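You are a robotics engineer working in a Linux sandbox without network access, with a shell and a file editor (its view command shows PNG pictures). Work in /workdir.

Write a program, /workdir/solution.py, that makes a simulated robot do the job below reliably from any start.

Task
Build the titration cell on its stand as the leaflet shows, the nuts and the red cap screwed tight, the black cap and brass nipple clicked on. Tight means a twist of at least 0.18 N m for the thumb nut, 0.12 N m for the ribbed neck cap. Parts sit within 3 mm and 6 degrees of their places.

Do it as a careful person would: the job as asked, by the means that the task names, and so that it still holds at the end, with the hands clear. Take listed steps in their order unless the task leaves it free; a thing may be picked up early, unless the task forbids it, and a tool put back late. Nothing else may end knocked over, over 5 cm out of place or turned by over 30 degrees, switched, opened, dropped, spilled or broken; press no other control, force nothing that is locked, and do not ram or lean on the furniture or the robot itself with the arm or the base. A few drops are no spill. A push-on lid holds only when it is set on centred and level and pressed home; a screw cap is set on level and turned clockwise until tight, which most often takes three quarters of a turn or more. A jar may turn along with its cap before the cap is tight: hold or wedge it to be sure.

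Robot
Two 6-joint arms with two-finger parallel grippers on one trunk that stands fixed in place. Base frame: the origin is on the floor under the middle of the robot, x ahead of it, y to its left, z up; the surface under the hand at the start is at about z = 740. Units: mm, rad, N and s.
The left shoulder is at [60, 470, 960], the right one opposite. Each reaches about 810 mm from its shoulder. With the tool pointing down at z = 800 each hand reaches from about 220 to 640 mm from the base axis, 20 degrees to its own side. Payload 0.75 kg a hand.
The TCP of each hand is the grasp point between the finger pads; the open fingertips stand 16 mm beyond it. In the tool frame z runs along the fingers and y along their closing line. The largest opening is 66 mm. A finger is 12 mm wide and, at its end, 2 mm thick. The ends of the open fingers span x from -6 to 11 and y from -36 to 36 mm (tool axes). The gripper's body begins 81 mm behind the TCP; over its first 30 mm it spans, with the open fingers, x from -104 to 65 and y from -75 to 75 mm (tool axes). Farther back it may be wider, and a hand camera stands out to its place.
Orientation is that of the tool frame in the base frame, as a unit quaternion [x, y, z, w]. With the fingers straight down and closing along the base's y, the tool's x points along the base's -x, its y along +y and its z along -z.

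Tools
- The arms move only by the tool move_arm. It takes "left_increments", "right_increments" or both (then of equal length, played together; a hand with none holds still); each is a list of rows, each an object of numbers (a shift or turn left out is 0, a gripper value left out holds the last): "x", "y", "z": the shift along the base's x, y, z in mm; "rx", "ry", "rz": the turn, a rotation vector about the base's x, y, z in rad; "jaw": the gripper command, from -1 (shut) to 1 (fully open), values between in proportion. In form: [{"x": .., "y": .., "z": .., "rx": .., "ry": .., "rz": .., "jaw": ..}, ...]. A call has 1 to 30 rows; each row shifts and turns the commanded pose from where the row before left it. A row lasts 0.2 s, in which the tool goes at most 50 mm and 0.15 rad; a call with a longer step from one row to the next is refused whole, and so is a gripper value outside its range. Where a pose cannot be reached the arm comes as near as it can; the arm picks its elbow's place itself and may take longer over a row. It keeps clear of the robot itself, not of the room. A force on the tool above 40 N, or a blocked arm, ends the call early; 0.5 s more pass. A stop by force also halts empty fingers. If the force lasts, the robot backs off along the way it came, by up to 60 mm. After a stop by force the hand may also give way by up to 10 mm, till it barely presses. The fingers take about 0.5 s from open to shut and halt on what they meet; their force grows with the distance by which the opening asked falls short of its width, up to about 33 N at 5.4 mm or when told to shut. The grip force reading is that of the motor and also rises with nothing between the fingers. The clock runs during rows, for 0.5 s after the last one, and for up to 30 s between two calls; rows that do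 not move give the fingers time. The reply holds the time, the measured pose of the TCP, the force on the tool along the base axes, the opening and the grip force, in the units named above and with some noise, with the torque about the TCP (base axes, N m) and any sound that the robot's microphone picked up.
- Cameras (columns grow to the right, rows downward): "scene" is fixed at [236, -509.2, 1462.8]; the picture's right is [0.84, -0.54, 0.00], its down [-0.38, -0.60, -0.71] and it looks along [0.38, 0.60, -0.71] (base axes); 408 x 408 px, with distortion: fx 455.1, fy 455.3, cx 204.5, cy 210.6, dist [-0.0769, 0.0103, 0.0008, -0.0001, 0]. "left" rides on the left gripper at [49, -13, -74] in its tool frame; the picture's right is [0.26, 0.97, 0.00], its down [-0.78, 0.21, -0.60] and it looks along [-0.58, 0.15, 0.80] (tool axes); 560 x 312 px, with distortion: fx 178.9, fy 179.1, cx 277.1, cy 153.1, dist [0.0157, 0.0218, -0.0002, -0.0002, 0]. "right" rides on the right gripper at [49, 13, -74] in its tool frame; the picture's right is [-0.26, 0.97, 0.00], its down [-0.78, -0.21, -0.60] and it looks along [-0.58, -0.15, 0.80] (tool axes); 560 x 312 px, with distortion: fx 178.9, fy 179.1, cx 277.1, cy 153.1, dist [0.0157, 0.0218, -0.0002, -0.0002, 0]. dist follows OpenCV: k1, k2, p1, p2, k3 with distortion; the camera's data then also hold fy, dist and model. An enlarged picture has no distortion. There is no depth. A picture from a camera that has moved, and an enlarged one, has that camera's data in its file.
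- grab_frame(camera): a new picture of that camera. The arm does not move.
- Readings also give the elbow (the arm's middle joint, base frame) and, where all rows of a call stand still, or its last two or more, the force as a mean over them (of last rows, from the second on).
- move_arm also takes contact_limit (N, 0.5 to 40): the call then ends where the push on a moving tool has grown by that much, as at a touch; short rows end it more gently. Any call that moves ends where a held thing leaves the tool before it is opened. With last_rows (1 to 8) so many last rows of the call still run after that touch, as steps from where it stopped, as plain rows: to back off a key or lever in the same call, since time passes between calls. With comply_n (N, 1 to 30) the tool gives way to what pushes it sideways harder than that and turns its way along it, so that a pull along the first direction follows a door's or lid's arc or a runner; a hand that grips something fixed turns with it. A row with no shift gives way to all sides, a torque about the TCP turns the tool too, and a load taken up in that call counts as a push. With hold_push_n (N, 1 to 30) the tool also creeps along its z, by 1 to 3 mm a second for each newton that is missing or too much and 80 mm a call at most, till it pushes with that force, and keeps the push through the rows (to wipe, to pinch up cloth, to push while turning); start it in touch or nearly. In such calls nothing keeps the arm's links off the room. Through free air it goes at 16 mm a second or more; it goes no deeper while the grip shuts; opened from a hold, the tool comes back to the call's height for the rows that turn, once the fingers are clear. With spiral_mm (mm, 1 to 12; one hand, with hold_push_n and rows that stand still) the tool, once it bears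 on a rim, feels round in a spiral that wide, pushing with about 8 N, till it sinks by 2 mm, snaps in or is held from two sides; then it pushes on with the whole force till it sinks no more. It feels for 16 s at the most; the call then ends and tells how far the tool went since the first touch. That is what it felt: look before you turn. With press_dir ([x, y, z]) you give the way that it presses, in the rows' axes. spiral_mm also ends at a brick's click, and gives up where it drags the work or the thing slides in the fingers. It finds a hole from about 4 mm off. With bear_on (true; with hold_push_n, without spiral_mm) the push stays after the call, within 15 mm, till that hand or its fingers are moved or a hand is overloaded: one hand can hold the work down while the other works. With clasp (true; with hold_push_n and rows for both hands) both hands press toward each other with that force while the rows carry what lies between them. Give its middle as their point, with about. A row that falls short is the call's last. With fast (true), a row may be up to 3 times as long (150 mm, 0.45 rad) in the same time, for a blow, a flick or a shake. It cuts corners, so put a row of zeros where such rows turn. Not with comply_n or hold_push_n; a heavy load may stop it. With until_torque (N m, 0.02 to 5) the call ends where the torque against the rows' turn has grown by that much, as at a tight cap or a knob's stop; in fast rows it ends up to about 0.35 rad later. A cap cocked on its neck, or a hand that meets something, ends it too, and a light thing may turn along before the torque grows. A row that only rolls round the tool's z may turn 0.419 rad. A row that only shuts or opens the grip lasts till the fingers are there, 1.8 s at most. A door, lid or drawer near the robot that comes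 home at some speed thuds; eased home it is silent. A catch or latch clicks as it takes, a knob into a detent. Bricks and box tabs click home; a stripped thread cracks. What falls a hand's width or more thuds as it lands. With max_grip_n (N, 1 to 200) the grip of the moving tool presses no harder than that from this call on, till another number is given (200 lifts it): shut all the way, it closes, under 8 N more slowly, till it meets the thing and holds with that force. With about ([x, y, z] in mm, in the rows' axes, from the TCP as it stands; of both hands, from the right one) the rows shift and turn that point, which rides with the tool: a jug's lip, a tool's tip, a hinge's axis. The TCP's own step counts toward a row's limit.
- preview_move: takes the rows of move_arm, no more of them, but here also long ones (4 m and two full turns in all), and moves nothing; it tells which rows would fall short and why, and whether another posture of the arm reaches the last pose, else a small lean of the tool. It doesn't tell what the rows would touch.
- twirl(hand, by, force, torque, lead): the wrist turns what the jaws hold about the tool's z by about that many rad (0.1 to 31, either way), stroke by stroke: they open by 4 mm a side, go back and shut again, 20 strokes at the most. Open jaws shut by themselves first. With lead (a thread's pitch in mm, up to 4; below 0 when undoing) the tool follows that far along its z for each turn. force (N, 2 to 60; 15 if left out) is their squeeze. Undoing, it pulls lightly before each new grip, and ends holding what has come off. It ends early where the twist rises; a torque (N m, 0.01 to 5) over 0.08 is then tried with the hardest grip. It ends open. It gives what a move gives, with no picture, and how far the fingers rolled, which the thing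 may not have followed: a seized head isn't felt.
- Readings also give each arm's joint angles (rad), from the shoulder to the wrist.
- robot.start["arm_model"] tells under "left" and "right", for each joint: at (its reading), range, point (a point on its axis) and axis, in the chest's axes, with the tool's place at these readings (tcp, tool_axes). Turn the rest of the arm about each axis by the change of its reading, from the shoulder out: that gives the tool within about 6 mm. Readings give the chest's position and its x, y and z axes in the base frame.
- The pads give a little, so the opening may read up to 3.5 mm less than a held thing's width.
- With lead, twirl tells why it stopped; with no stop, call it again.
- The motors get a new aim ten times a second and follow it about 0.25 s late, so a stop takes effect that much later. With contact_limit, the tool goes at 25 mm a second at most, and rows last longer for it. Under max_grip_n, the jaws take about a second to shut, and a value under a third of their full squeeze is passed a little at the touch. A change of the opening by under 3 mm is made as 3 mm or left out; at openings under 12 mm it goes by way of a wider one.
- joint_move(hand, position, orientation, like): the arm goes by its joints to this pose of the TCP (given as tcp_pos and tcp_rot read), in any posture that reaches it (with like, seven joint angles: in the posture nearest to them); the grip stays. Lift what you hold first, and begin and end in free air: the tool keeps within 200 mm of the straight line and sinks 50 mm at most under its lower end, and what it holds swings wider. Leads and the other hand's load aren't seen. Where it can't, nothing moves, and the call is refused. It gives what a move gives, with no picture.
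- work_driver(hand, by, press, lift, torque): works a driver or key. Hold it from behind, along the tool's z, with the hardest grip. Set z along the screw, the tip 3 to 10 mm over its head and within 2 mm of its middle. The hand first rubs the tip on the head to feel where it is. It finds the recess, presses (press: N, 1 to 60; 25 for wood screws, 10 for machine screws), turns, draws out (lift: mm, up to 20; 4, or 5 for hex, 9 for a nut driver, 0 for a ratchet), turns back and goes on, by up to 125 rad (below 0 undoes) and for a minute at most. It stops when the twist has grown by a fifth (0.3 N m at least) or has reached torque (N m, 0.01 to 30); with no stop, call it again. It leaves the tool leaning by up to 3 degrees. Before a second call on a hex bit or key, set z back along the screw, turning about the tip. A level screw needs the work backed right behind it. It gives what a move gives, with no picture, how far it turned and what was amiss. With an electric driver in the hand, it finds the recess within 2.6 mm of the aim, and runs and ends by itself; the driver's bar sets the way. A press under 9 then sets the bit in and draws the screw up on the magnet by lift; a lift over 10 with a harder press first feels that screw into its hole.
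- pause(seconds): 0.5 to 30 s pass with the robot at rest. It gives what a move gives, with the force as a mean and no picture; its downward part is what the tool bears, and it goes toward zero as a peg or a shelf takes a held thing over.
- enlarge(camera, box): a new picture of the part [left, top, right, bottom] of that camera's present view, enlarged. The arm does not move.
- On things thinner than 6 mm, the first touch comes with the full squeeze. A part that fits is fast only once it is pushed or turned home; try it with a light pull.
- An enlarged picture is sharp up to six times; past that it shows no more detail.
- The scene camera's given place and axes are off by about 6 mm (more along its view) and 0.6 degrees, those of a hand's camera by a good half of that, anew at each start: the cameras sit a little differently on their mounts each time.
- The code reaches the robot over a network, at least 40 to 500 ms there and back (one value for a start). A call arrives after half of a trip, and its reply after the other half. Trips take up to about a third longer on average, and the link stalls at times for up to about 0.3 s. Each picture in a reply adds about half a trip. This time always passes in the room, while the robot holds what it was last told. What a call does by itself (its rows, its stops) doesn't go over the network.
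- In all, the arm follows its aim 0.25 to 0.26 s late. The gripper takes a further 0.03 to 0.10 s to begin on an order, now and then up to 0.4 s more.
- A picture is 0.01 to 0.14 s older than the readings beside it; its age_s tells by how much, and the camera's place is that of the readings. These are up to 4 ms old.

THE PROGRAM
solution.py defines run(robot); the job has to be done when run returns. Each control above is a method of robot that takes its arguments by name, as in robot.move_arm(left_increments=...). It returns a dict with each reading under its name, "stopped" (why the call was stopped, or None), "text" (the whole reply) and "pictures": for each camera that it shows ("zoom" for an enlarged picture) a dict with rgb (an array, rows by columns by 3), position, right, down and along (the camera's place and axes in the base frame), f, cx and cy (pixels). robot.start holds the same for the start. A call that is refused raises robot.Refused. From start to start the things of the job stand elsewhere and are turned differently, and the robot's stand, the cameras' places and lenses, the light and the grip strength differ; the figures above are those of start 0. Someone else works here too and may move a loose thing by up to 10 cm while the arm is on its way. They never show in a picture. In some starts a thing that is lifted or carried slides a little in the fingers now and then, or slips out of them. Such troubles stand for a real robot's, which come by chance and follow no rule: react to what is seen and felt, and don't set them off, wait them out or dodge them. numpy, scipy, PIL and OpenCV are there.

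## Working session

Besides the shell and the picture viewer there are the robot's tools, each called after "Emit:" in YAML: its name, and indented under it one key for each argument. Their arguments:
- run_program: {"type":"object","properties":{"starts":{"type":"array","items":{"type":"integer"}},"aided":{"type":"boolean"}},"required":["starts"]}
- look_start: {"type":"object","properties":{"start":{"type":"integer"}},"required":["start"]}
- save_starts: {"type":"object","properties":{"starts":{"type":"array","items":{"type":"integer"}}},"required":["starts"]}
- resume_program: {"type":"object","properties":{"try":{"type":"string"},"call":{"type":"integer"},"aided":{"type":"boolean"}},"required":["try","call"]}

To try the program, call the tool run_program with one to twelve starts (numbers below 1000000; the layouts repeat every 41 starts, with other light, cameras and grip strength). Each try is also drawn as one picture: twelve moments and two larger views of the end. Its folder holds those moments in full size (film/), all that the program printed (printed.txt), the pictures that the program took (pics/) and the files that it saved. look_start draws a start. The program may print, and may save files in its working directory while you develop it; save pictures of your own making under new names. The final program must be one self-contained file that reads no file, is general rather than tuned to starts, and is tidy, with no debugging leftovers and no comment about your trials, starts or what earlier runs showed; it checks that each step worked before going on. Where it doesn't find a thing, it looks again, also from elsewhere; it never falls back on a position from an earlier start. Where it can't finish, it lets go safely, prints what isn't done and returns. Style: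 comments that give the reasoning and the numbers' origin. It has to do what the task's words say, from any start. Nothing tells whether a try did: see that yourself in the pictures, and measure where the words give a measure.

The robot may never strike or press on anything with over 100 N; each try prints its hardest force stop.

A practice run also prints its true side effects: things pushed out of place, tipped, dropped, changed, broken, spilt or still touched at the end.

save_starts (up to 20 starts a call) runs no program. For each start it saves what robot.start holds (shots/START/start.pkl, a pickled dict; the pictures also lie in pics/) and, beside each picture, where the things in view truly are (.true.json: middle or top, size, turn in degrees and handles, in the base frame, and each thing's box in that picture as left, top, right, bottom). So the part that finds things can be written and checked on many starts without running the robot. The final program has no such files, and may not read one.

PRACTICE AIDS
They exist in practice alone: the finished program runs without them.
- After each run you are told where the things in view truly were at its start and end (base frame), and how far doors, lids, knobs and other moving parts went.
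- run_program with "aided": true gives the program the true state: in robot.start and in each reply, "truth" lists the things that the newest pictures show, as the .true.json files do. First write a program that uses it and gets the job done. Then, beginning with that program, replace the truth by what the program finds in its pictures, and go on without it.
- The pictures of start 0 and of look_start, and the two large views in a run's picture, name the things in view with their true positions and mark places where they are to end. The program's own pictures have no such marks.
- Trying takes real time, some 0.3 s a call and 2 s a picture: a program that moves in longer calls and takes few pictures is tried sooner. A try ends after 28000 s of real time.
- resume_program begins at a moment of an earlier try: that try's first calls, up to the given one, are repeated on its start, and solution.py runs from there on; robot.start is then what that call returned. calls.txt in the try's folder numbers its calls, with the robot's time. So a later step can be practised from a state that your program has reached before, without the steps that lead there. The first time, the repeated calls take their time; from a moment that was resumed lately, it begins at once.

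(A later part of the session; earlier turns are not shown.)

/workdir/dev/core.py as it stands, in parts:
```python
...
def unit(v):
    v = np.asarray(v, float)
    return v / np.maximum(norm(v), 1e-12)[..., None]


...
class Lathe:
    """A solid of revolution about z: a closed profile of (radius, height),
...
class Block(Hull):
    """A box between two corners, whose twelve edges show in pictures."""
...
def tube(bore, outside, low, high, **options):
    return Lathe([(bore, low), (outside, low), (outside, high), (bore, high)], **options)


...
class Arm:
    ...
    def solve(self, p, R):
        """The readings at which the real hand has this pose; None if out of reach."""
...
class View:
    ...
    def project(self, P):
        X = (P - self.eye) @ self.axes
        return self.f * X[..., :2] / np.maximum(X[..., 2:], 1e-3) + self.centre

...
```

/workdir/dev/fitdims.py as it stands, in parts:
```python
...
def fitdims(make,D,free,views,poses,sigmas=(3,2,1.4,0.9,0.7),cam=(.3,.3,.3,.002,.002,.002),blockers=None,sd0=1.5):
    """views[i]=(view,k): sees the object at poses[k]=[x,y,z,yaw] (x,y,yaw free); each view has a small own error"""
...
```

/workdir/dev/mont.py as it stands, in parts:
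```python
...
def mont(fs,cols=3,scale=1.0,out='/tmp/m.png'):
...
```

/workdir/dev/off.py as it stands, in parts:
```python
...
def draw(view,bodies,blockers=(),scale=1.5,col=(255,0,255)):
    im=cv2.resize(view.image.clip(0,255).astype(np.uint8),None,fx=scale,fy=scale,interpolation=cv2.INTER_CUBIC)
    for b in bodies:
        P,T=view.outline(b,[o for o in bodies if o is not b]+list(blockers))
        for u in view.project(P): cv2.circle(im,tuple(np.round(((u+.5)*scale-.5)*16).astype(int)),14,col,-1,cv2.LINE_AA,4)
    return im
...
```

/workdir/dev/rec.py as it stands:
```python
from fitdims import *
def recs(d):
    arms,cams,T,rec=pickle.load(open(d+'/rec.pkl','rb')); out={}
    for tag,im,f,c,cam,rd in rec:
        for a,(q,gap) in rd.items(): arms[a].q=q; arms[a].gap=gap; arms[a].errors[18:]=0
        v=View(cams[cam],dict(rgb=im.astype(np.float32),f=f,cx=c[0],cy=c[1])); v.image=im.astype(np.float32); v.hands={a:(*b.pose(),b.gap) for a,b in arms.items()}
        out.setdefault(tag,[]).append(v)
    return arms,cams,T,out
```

View /tmp/m.png

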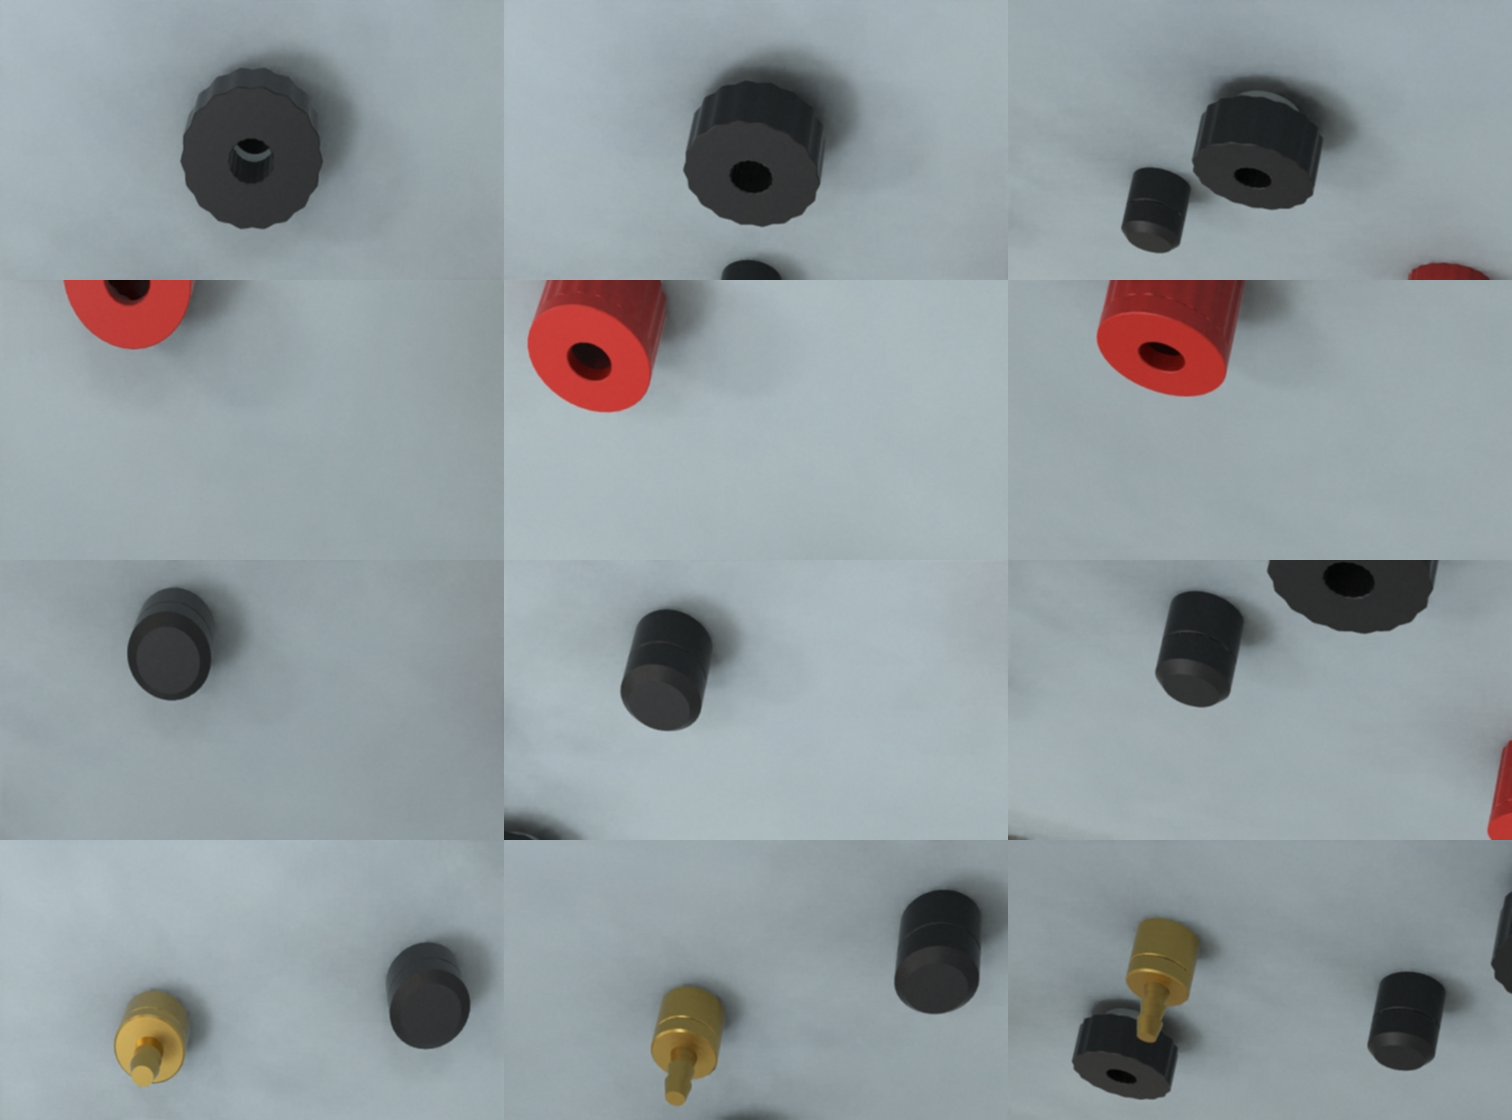

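View /workdir/start0/pics/000_scene.png

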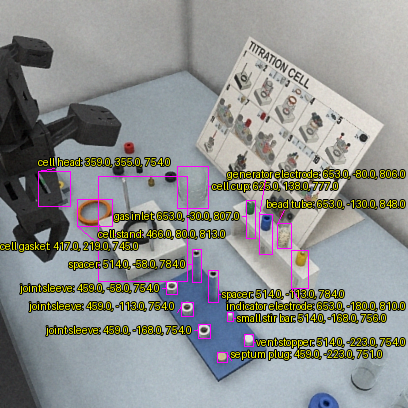

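```bash
cd /workdir; cat >> dev/rec.py <<'E'
def ray(v,u): return unit(v.axes@np.r_[(np.array(u,float)-v.centre)/v.f,1])
def tri(pairs):
    A=np.zeros((3,3)); b=np.zeros(3)
    for v,u in pairs: d=ray(v,u); M=np.eye(3)-np.outer(d,d); A+=M; b+=M@v.eye
    return np.linalg.solve(A,b)
def onz(v,u,z): d=ray(v,u); return v.eye+d*(z-v.eye[2])/d[2]
E
cat > /tmp/a.py <<'E'
import sys; sys.path.insert(0,'/workdir/dev')
from rec import *
arms,cams,T,V=recs('/workdir/runs/018_start0')
def px(x,y): return (x%504/.9,y%280/.9)
nut=tri(zip(V['nut'],[px(251,161),px(751,176),px(1252,177)])); print(nut)
red=tri(zip(V['red'],[px(127,283),px(590,361),px(1162,356)])); print(red)
blk=tri(zip(V['black'],[px(168,660),px(660,703),px(1192,692)])); print(blk)
nip=tri(zip(V['nipple'],[px(142,1076),px(677,1098),px(1148,1037)])); print(nip)
out=[]
def go(make,D,free,views,p):
    poses=[[p[0],p[1],740,0]]
    D,B=fitdims(make,D,free,[(v,0) for v in views],poses,sigmas=(5,3,2,1.4,.9,.7)); print(np.array(poses))
    for v,b in zip(views,B):
        im=draw(v,[b],scale=2); u=(v.project(b.middle)*2).astype(int); im=np.pad(im,((200,200),(200,200),(0,0))); out.append(im[u[1]+20:u[1]+380,u[0]+20:u[0]+380])
go(lambda D:[Lathe([(D['b'],0),(D['r0'],0),(D['r0'],D['z0']),(D['r'],D['z0']),(D['r'],D['H']),(D['b'],D['H'])])],dict(b=4,r0=8,z0=4,r=13,H=16),['b','r0','z0','r','H'],V['nut'],nut)
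go(lambda D:[Lathe([(D['b'],0),(D['r'],0),(D['r'],D['H']),(D['b'],D['H'])])],dict(b=4,r=11.5,H=red[2]-740),['b','r','H'],V['red'],red)
go(lambda D:[Lathe([(0,0),(D['r'],0),(D['r'],D['z']),(D['t'],D['H']),(0,D['H'])],lines=[(D['r'],D['l'])])],dict(r=6,z=16,t=4.5,H=blk[2]-740,l=8),['r','z','t','H','l'],V['black']+V['nipple'],blk)
go(lambda D:[Lathe([(0,0),(D['r'],0),(D['r'],D['z']),(D['s'],D['z']),(D['s'],D['z2']),(D['s2'],D['z2']),(D['t'],D['H']),(0,D['H'])],lines=[(D['r'],D['l'])])],dict(r=5.5,z=12,s=2,z2=19,s2=2.6,t=1.8,H=nip[2]-740,l=8),['r','z','s','z2','s2','t','H','l'],V['nipple'],nip)
mont(out,5,0.85)
E
python3 /tmp/a.py
```

```text
[523.35 317.08 755.7 ]
[584.5  382.36 759.54]
[568.73 295.72 757.63]
[571.16 237.2  765.19]
support 0.65 rms 0.62 b=4.31(0.04) r0=8.33(0.29) z0=4.91(0.22) r=13.80(0.03) H=15.54(0.20)
[[523.63 317.03 740.     0.  ]]
support 0.75 rms 0.31 b=4.42(0.04) r=12.43(0.03) H=19.87(0.32)
[[584.11 382.27 740.     0.  ]]
support 0.66 rms 0.35 r=7.97(0.02) z=14.91(0.06) t=6.01(0.03) H=16.99(0.06) l=9.21(0.07)
[[569.54 295.32 740.     0.  ]]
support 0.64 rms 0.47 r=7.48(0.03) z=12.67(0.09) s=2.90(0.04) z2=16.89(0.14) s2=2.96(0.06) t=2.22(0.05) H=25.07(0.12) l=8.56(0.11)
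[[571.38 236.82 740.    -0.  ]]Traceback (most recent call last):
  File "/tmp/a.py", line 19, in <module>
    mont(out,5,0.85)
    ~~~~^^^^^^^^^^^^
  File "/workdir/dev/mont.py", line 8, in mont
    i=i.resize((int(i.width*scale),int(i.height*scale)),Image.LANCZOS)
    im = self.im.resize(size, resample, box)
ValueError: height and width must be > 0
```

View /tmp/m.png

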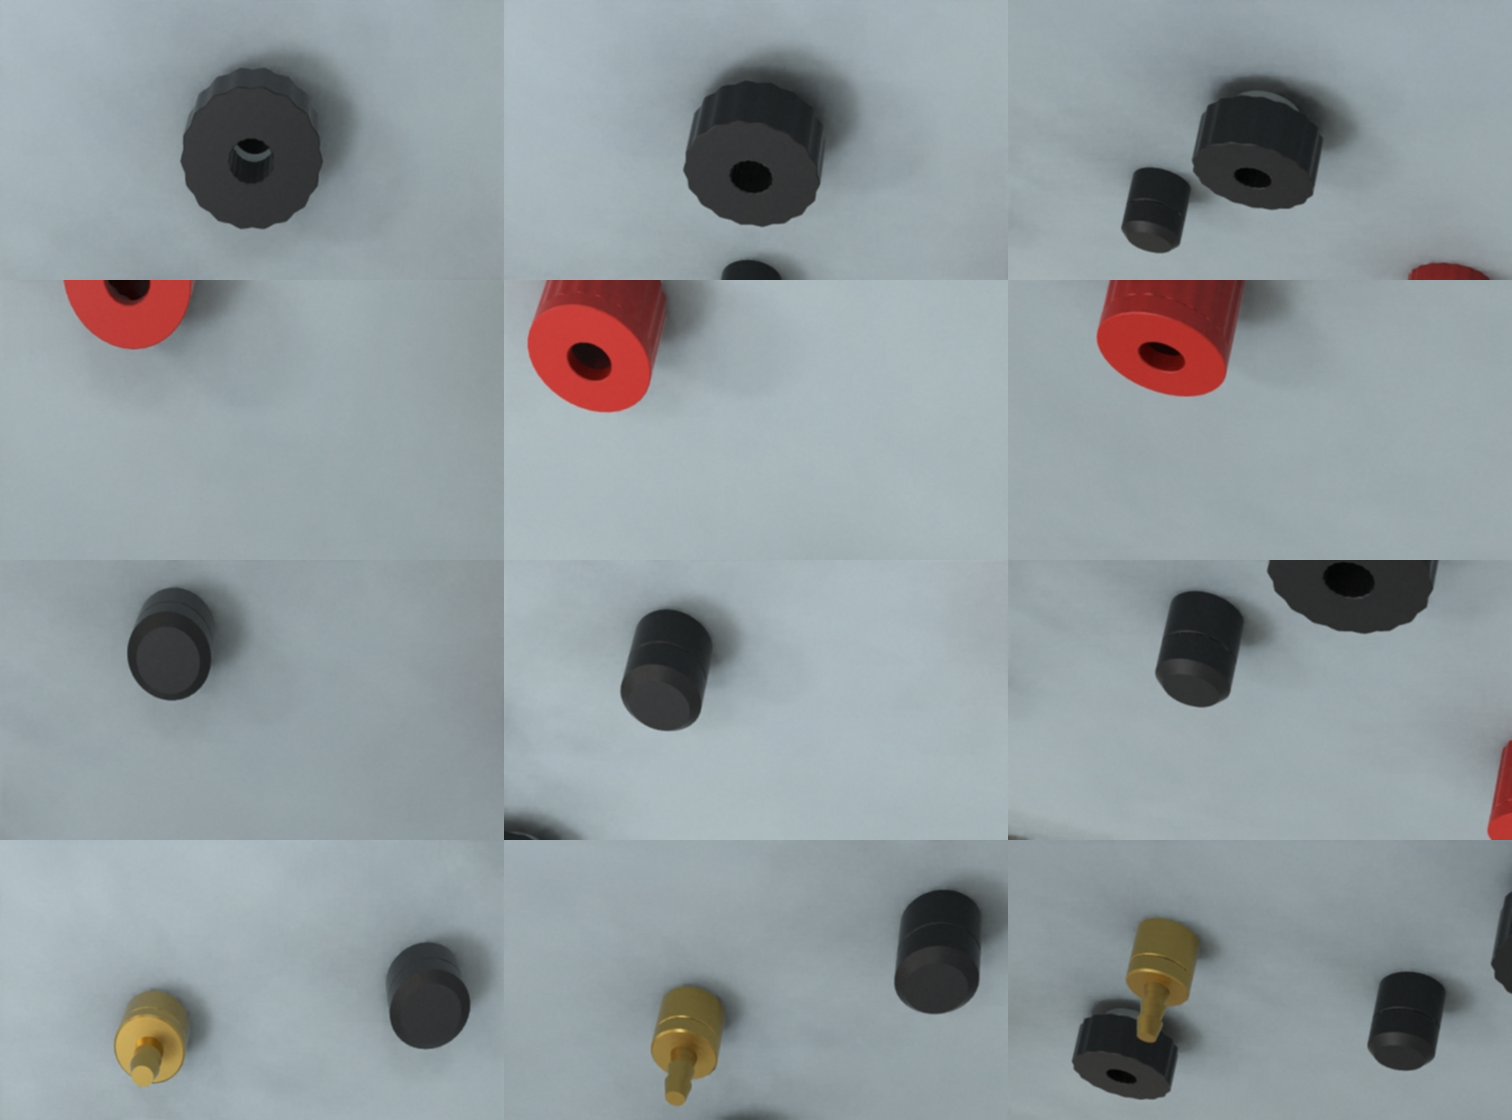

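```bash
cd /workdir; cat > /tmp/a.py <<'E'
import sys; sys.path.insert(0,'/workdir/dev')
from rec import *
arms,cams,T,V=recs('/workdir/runs/018_start0')
ims=[v.image.astype(np.uint8) for t in ('gasket','rack','gen','bead','ind','gas','neck','cup') for v in V[t]]
mont(ims,3,0.9)
E
python3 /tmp/a.py
```

```text
(no output)
```

View /tmp/m.png

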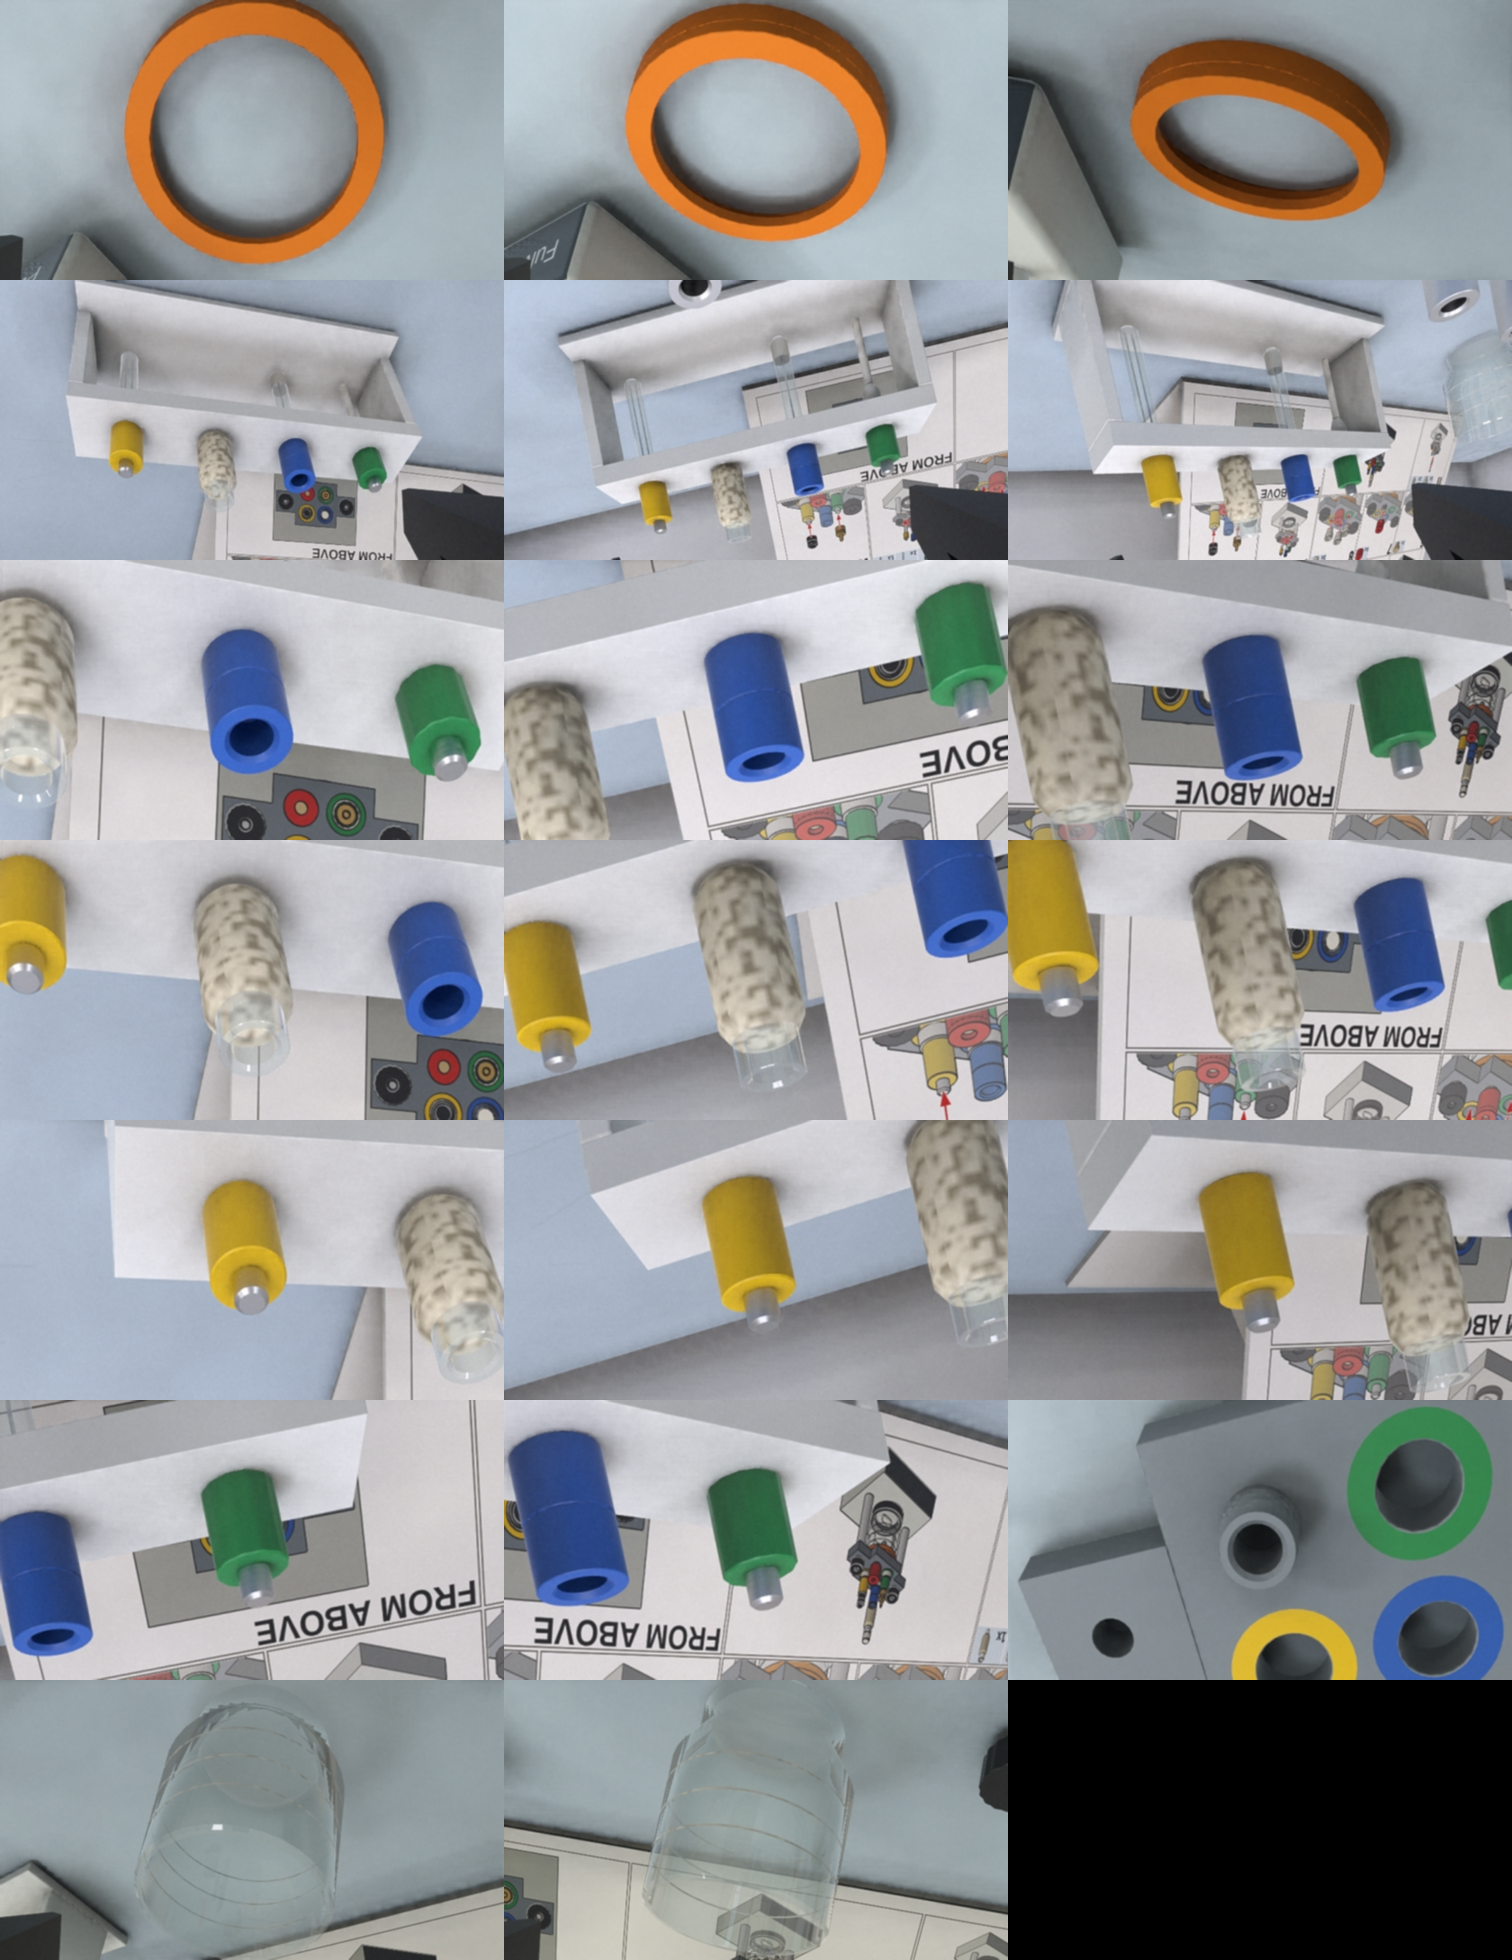

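```bash
cd /workdir; cat > /tmp/a.py <<'E'
import sys; sys.path.insert(0,'/workdir/dev')
from rec import *
arms,cams,T,V=recs('/workdir/runs/018_start0')
out=[]
def go(make,D,free,views,p,yaw=0,z=740,show=(),R=180,sig=(5,3,2,1.4,.9,.7),**k):
    poses=[[p[0],p[1],z,yaw]]
    D,B=fitdims(make,D,free,[(v,0) for v in views],poses,sigmas=sig,**k); print(np.array(poses))
    for i in show:
        v,b=views[i],B[i]; im=draw(v,[b],scale=1); out.append(im)
    return D
go(lambda D:[Lathe([(D['s'],0),(D['r'],0),(D['r'],D['H']),(D['i'],D['H']),(D['i'],D['z']),(D['s'],D['z'])])],dict(s=33.6,r=37.5,H=10,i=29,z=5),['s','r','H','i','z'],V['gasket'],[417,219],show=(1,2))
def rack(D): return [Block((-D['L'],-D['w'],D['z']),(D['L'],D['w'],D['H'])),Block((-D['L0'],-D['W'],0),(D['L0'],D['W'],D['b'])),Block((-D['L'],-D['w'],D['b']),(-D['l'],D['w'],D['z'])),Block((D['l'],-D['w'],D['b']),(D['L'],D['w'],D['z']))]
def px(x,y): return (x%504/.9,y%280/.9)
print(tri(zip(V['rack'],[px(68,395),px(593,468),px(1090,445)])),tri(zip(V['rack'],[px(421,436),px(934,402),px(1390,446)])),tri(zip(V['rack'],[px(399,333),px(905,281),px(1384,315)])),onz(V['rack'][0],px(399,333),740),onz(V['rack'][1],px(560,335),740),onz(V['rack'][1],px(560,345),746),tri(zip(V['ind'],[px(114,1276),px(645,1270),px(1090,1229)])))
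av=V['gen']+V['bead']+V['ind']+V['gas']
go(lambda D:[Lathe([(0,0),(D['r'],0),(D['r'],D['H']),(D['c'],D['H']),(D['b'],D['H']-D['d']),(D['b'],5),(0,5)],lines=[(D['r'],D['l'])])],dict(r=9.4,H=27,c=7,b=5.3,d=2,l=14),['r','H','c','b','d','l'],V['gen']+V['bead']+V['gas'],[653,-80],z=830,show=(0,1))
pin=lambda D:[Lathe([(0,0),(D['r'],0),(D['r'],D['z']),(D['p'],D['z']),(D['p'],D['H']-1),(D['p']-1,D['H']),(0,D['H'])])]
go(pin,dict(r=9,z=24,p=4,H=32),['r','z','p','H'],V['ind']+V['bead'],[653,-180],z=830,show=(1,))
go(pin,dict(r=9,z=20,p=4,H=28),['r','z','p','H'],V['gas']+V['gen'],[653,-30],z=830,show=(1,))
go(lambda D:[Lathe([(0,0),(D['r0'],0),(D['r'],D['z0']),(D['r'],D['z1']),(D['g'],D['z2']),(0,D['z2'])],plain=(2,3)),tube(D['b'],D['g'],D['z2'],D['H'],glass=True)],dict(r0=8,z0=3,r=10.4,z1=33,z2=37,g=7.5,b=5.4,H=48),['r0','z0','r','z1','z2','g','b','H'],V['bead']+V['ind'],[653,-130],z=830,show=(0,1,2,3))
mont(out,3,0.9)
E
python3 /tmp/a.py
```

```text
support 0.77 rms 0.23 s=35.19(0.12) r=37.42(0.04) H=9.82(0.06) i=30.18(0.04) z=6.06(0.08)
[[418.16 219.46 740.    -0.  ]]
[ 643.91 -214.44  817.25] [634.77  -1.23 826.92] [615.09  -8.65 754.14] [618.45   0.9  740.  ] [ 618.54 -208.07  740.  ] [ 618.54 -209.22  746.  ] [ 672.02 -211.34  829.23]
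support 0.72 rms 0.43 r=9.41(0.02) H=26.76(0.04) c=6.22(0.03) b=5.04(0.04) d=1.12(0.04) l=13.29(0.05)
[[652.99 -81.15 830.     0.  ]]
support 0.70 rms 0.42 r=8.91(0.02) z=23.50(0.06) p=3.97(0.02) H=31.88(0.06)
[[ 652.49 -181.29  830.      0.  ]]
support 0.68 rms 0.49 r=8.86(0.02) z=19.44(0.05) p=3.96(0.03) H=27.81(0.06)
[[653.19 -31.   830.     0.  ]]
support 0.63 rms 0.52 r0=9.04(0.10) z0=2.59(0.28) r=10.49(0.02) z1=32.83(0.22) z2=36.97(0.09) g=7.98(0.02) b=6.14(0.04) H=46.78(0.09)
[[ 653.78 -130.99  830.     -0.  ]]
```

View /tmp/m.png

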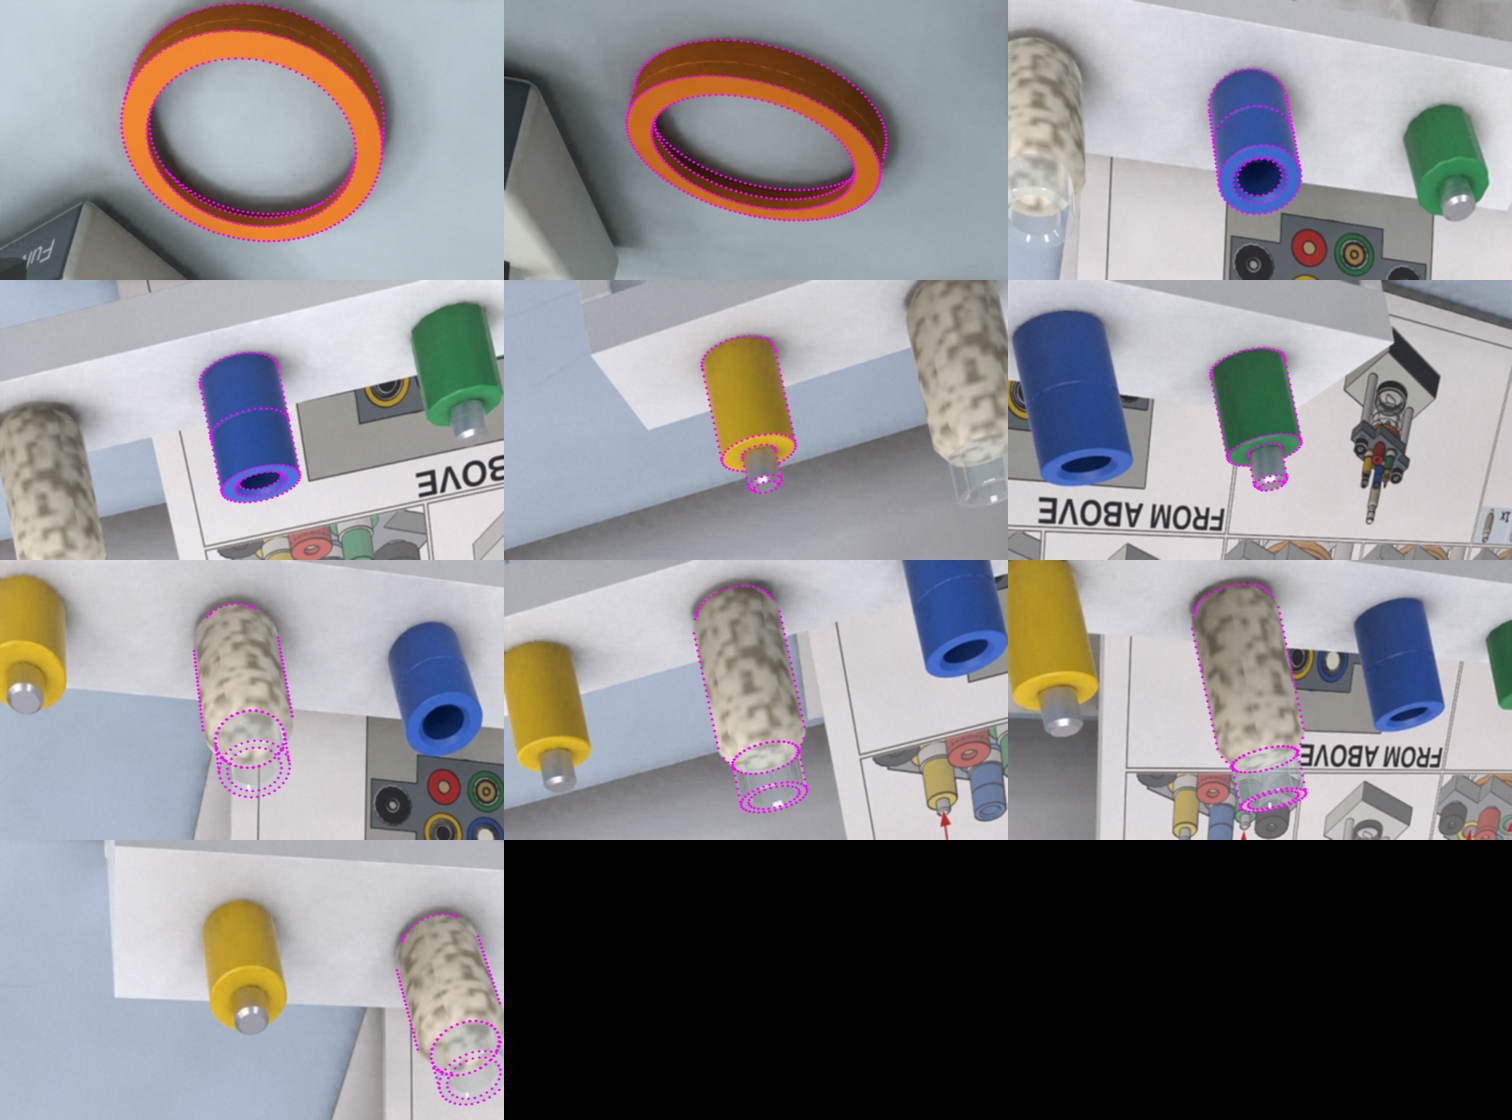

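```bash
cd /workdir; cat > /tmp/a.py <<'E'
import sys; sys.path.insert(0,'/workdir/dev')
from rec import *
arms,cams,T,V=recs('/workdir/runs/018_start0')
out=[]
def go(make,D,free,views,p,yaw=0,z=740,show=(),R=180,sig=(5,3,2,1.4,.9,.7),**k):
    poses=[[p[0],p[1],z,yaw]]
    D,B=fitdims(make,D,free,[(v,0) for v in views],poses,sigmas=sig,**k); print(np.array(poses))
    for i in show:
        v,b=views[i],B[i]; im=draw(v,[b],scale=1.3); out.append(im)
    return D
def rack(D): return [Block((-D['L'],-D['w'],D['z']),(D['L'],D['w'],D['H'])),Block((-D['L0'],-D['W'],0),(D['L0'],D['W'],D['b'])),Block((-D['L'],-D['w'],D['b']),(-D['l'],D['w'],D['z'])),Block((D['l'],-D['w'],D['b']),(D['L'],D['w'],D['z']))]
av=V['gen']+V['bead']+V['ind']+V['gas']
go(rack,dict(L=105,w=18.5,z=80,H=90,L0=105,W=35,b=6,l=99),['L','w','z','H','L0','W','b','l'],V['rack']+av,[653,-106],yaw=-np.pi/2,show=(0,1,2))
for v in V['cup']:
    im=v.image; g=im-cv2.GaussianBlur(im,(0,0),8); out.append(cv2.resize((128+g*6).clip(0,255).astype(np.uint8),None,fx=1.3,fy=1.3))
go(lambda D:[Lathe([(0,0),(D['f'],0),(D['f'],D['z0']),(D['r'],D['z1']),(D['r'],D['H']),(D['i'],D['H']),(D['i'],D['z1']),(D['f']-2,D['z0']),(D['f']-2,3),(0,3)],glass=True,plain=(2,3,6,7,8))],dict(f=25.5,z0=16,z1=26,r=33,H=75,i=31),['f','z0','z1','r','H','i'],V['cup'],[625,138],show=(0,1),sig=(3,2,1.4,.9))
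mont(out,2,1)
E
python3 /tmp/a.py
```

```text
support 0.64 rms 0.36 L=104.76(0.09) w=19.91(0.02) z=77.77(0.11) H=89.54(0.10) L0=104.90(0.13) W=34.92(0.10) b=7.05(0.12) l=97.13(0.10)
[[ 652.7  -106.18  740.     -1.57]]
support 0.57 rms 0.58 f=24.95(0.08) z0=17.84(0.53) z1=29.40(0.50) r=33.00(0.07) H=74.47(0.14) i=33.00(0.08)
[[625.17 137.61 740.    -0.  ]]
```

View /tmp/m.png

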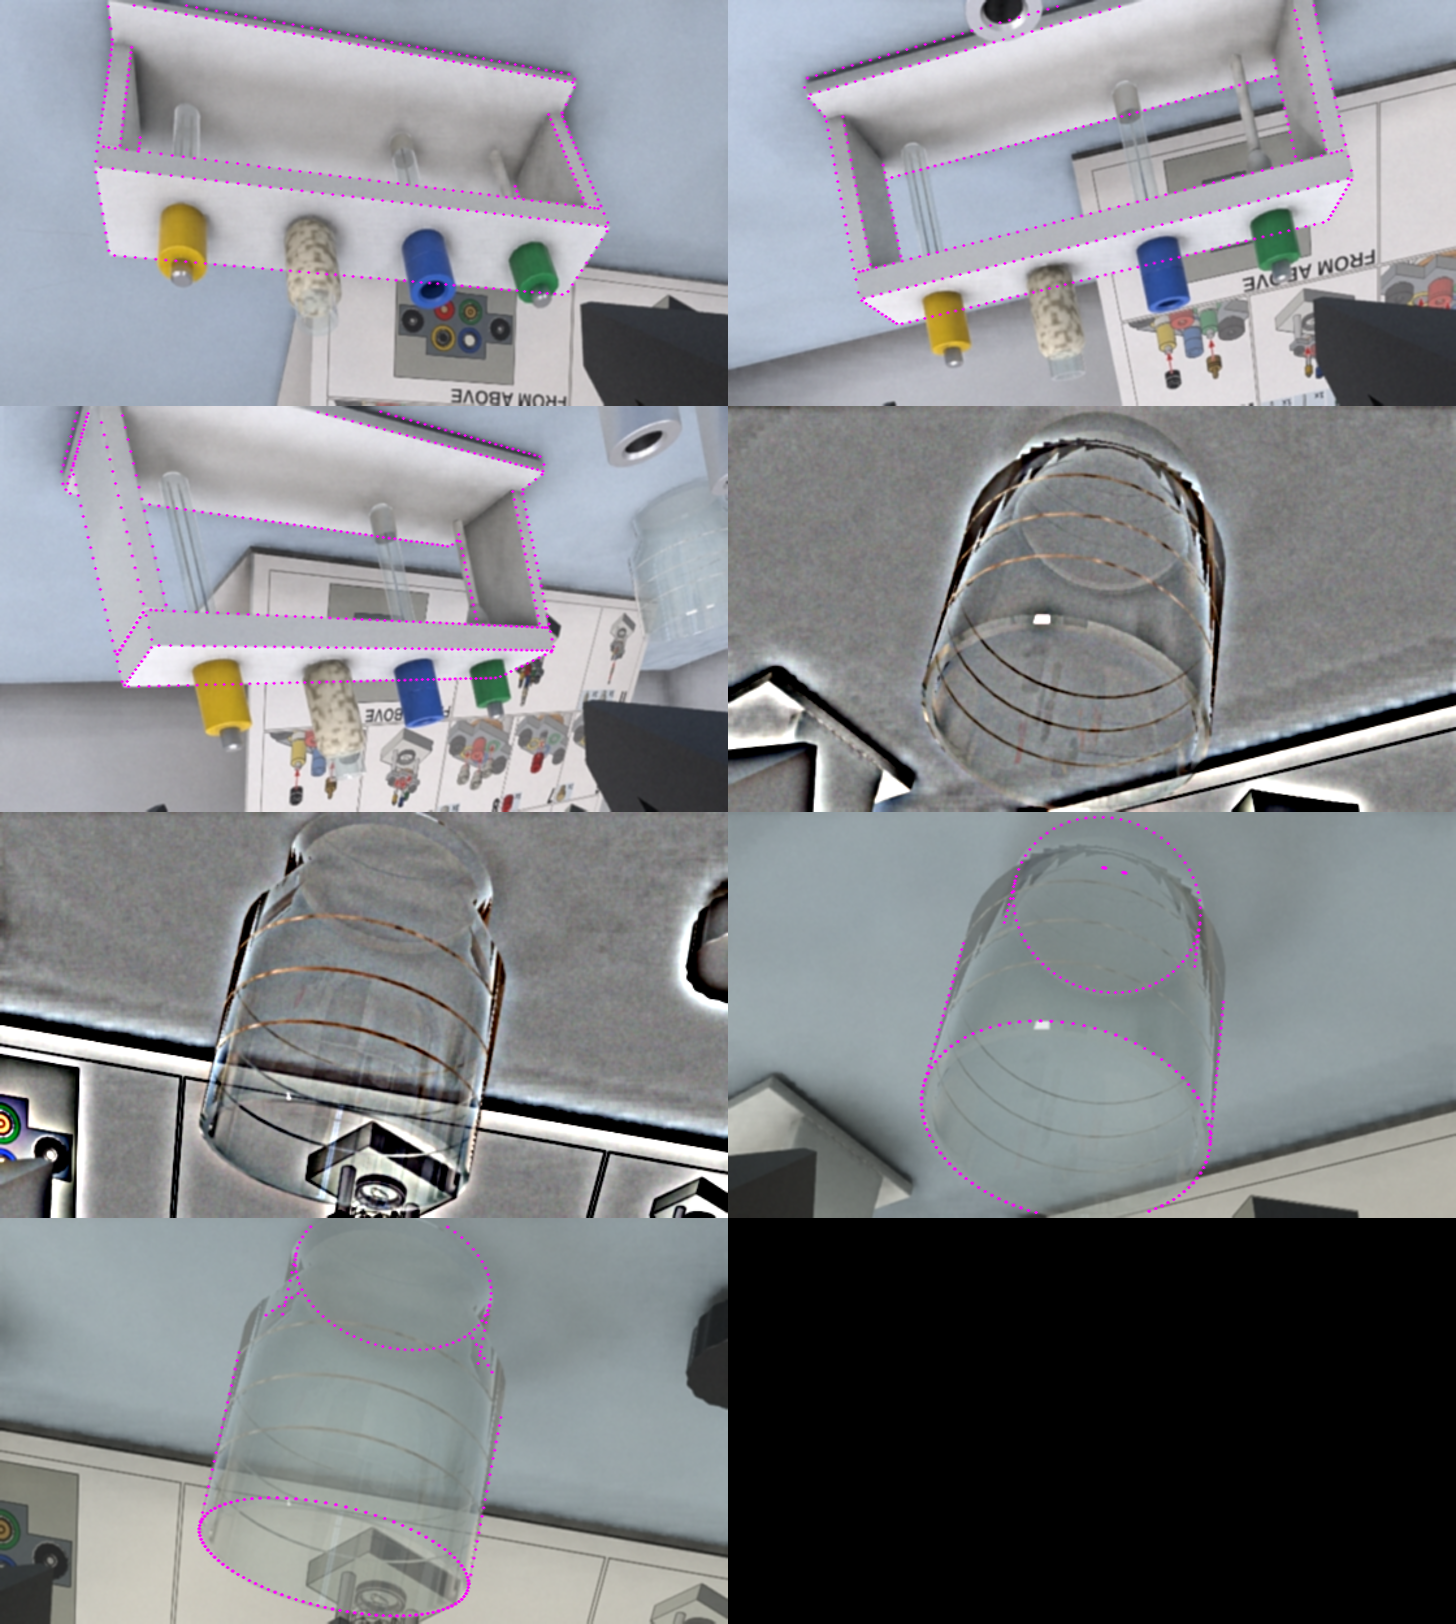

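```bash
cd /workdir; cat > /tmp/a.py <<'E'
import sys; sys.path.insert(0,'/workdir/dev')
from rec import *
arms,cams,T,V=recs('/workdir/runs/018_start0')
a=np.linspace(0,2*np.pi,200)
for v in V['cup']:
    im=v.image; g=(im-cv2.GaussianBlur(im,(0,0),3)); g=g[...,0]-g[...,2]
    s=[]
    for z in np.arange(20,75,.5):
        u=v.project(np.c_[625.17+33*np.cos(a),137.61+33*np.sin(a),740+z+0*a]).astype(np.float32); s.append(cv2.remap(g,u[None,:,0],u[None,:,1],1).mean())
    s=np.array(s); print([(20+.5*i,round(float(s[i]),1)) for i in range(1,len(s)-1) if s[i]>s[i-1] and s[i]>s[i+1] and s[i]>.7])
ims=[v.image.astype(np.uint8) for t in ('own','hand') for v in V[t]][:12]
mont([(255*(i/255.)**.55).astype(np.uint8) for i in ims],3,.9)
E
python3 /tmp/a.py
```

```text
[(34.5, 1.8), (46.5, 2.2), (58.5, 2.6)]
[(34.5, 2.6), (46.5, 2.2), (58.5, 1.7)]
```

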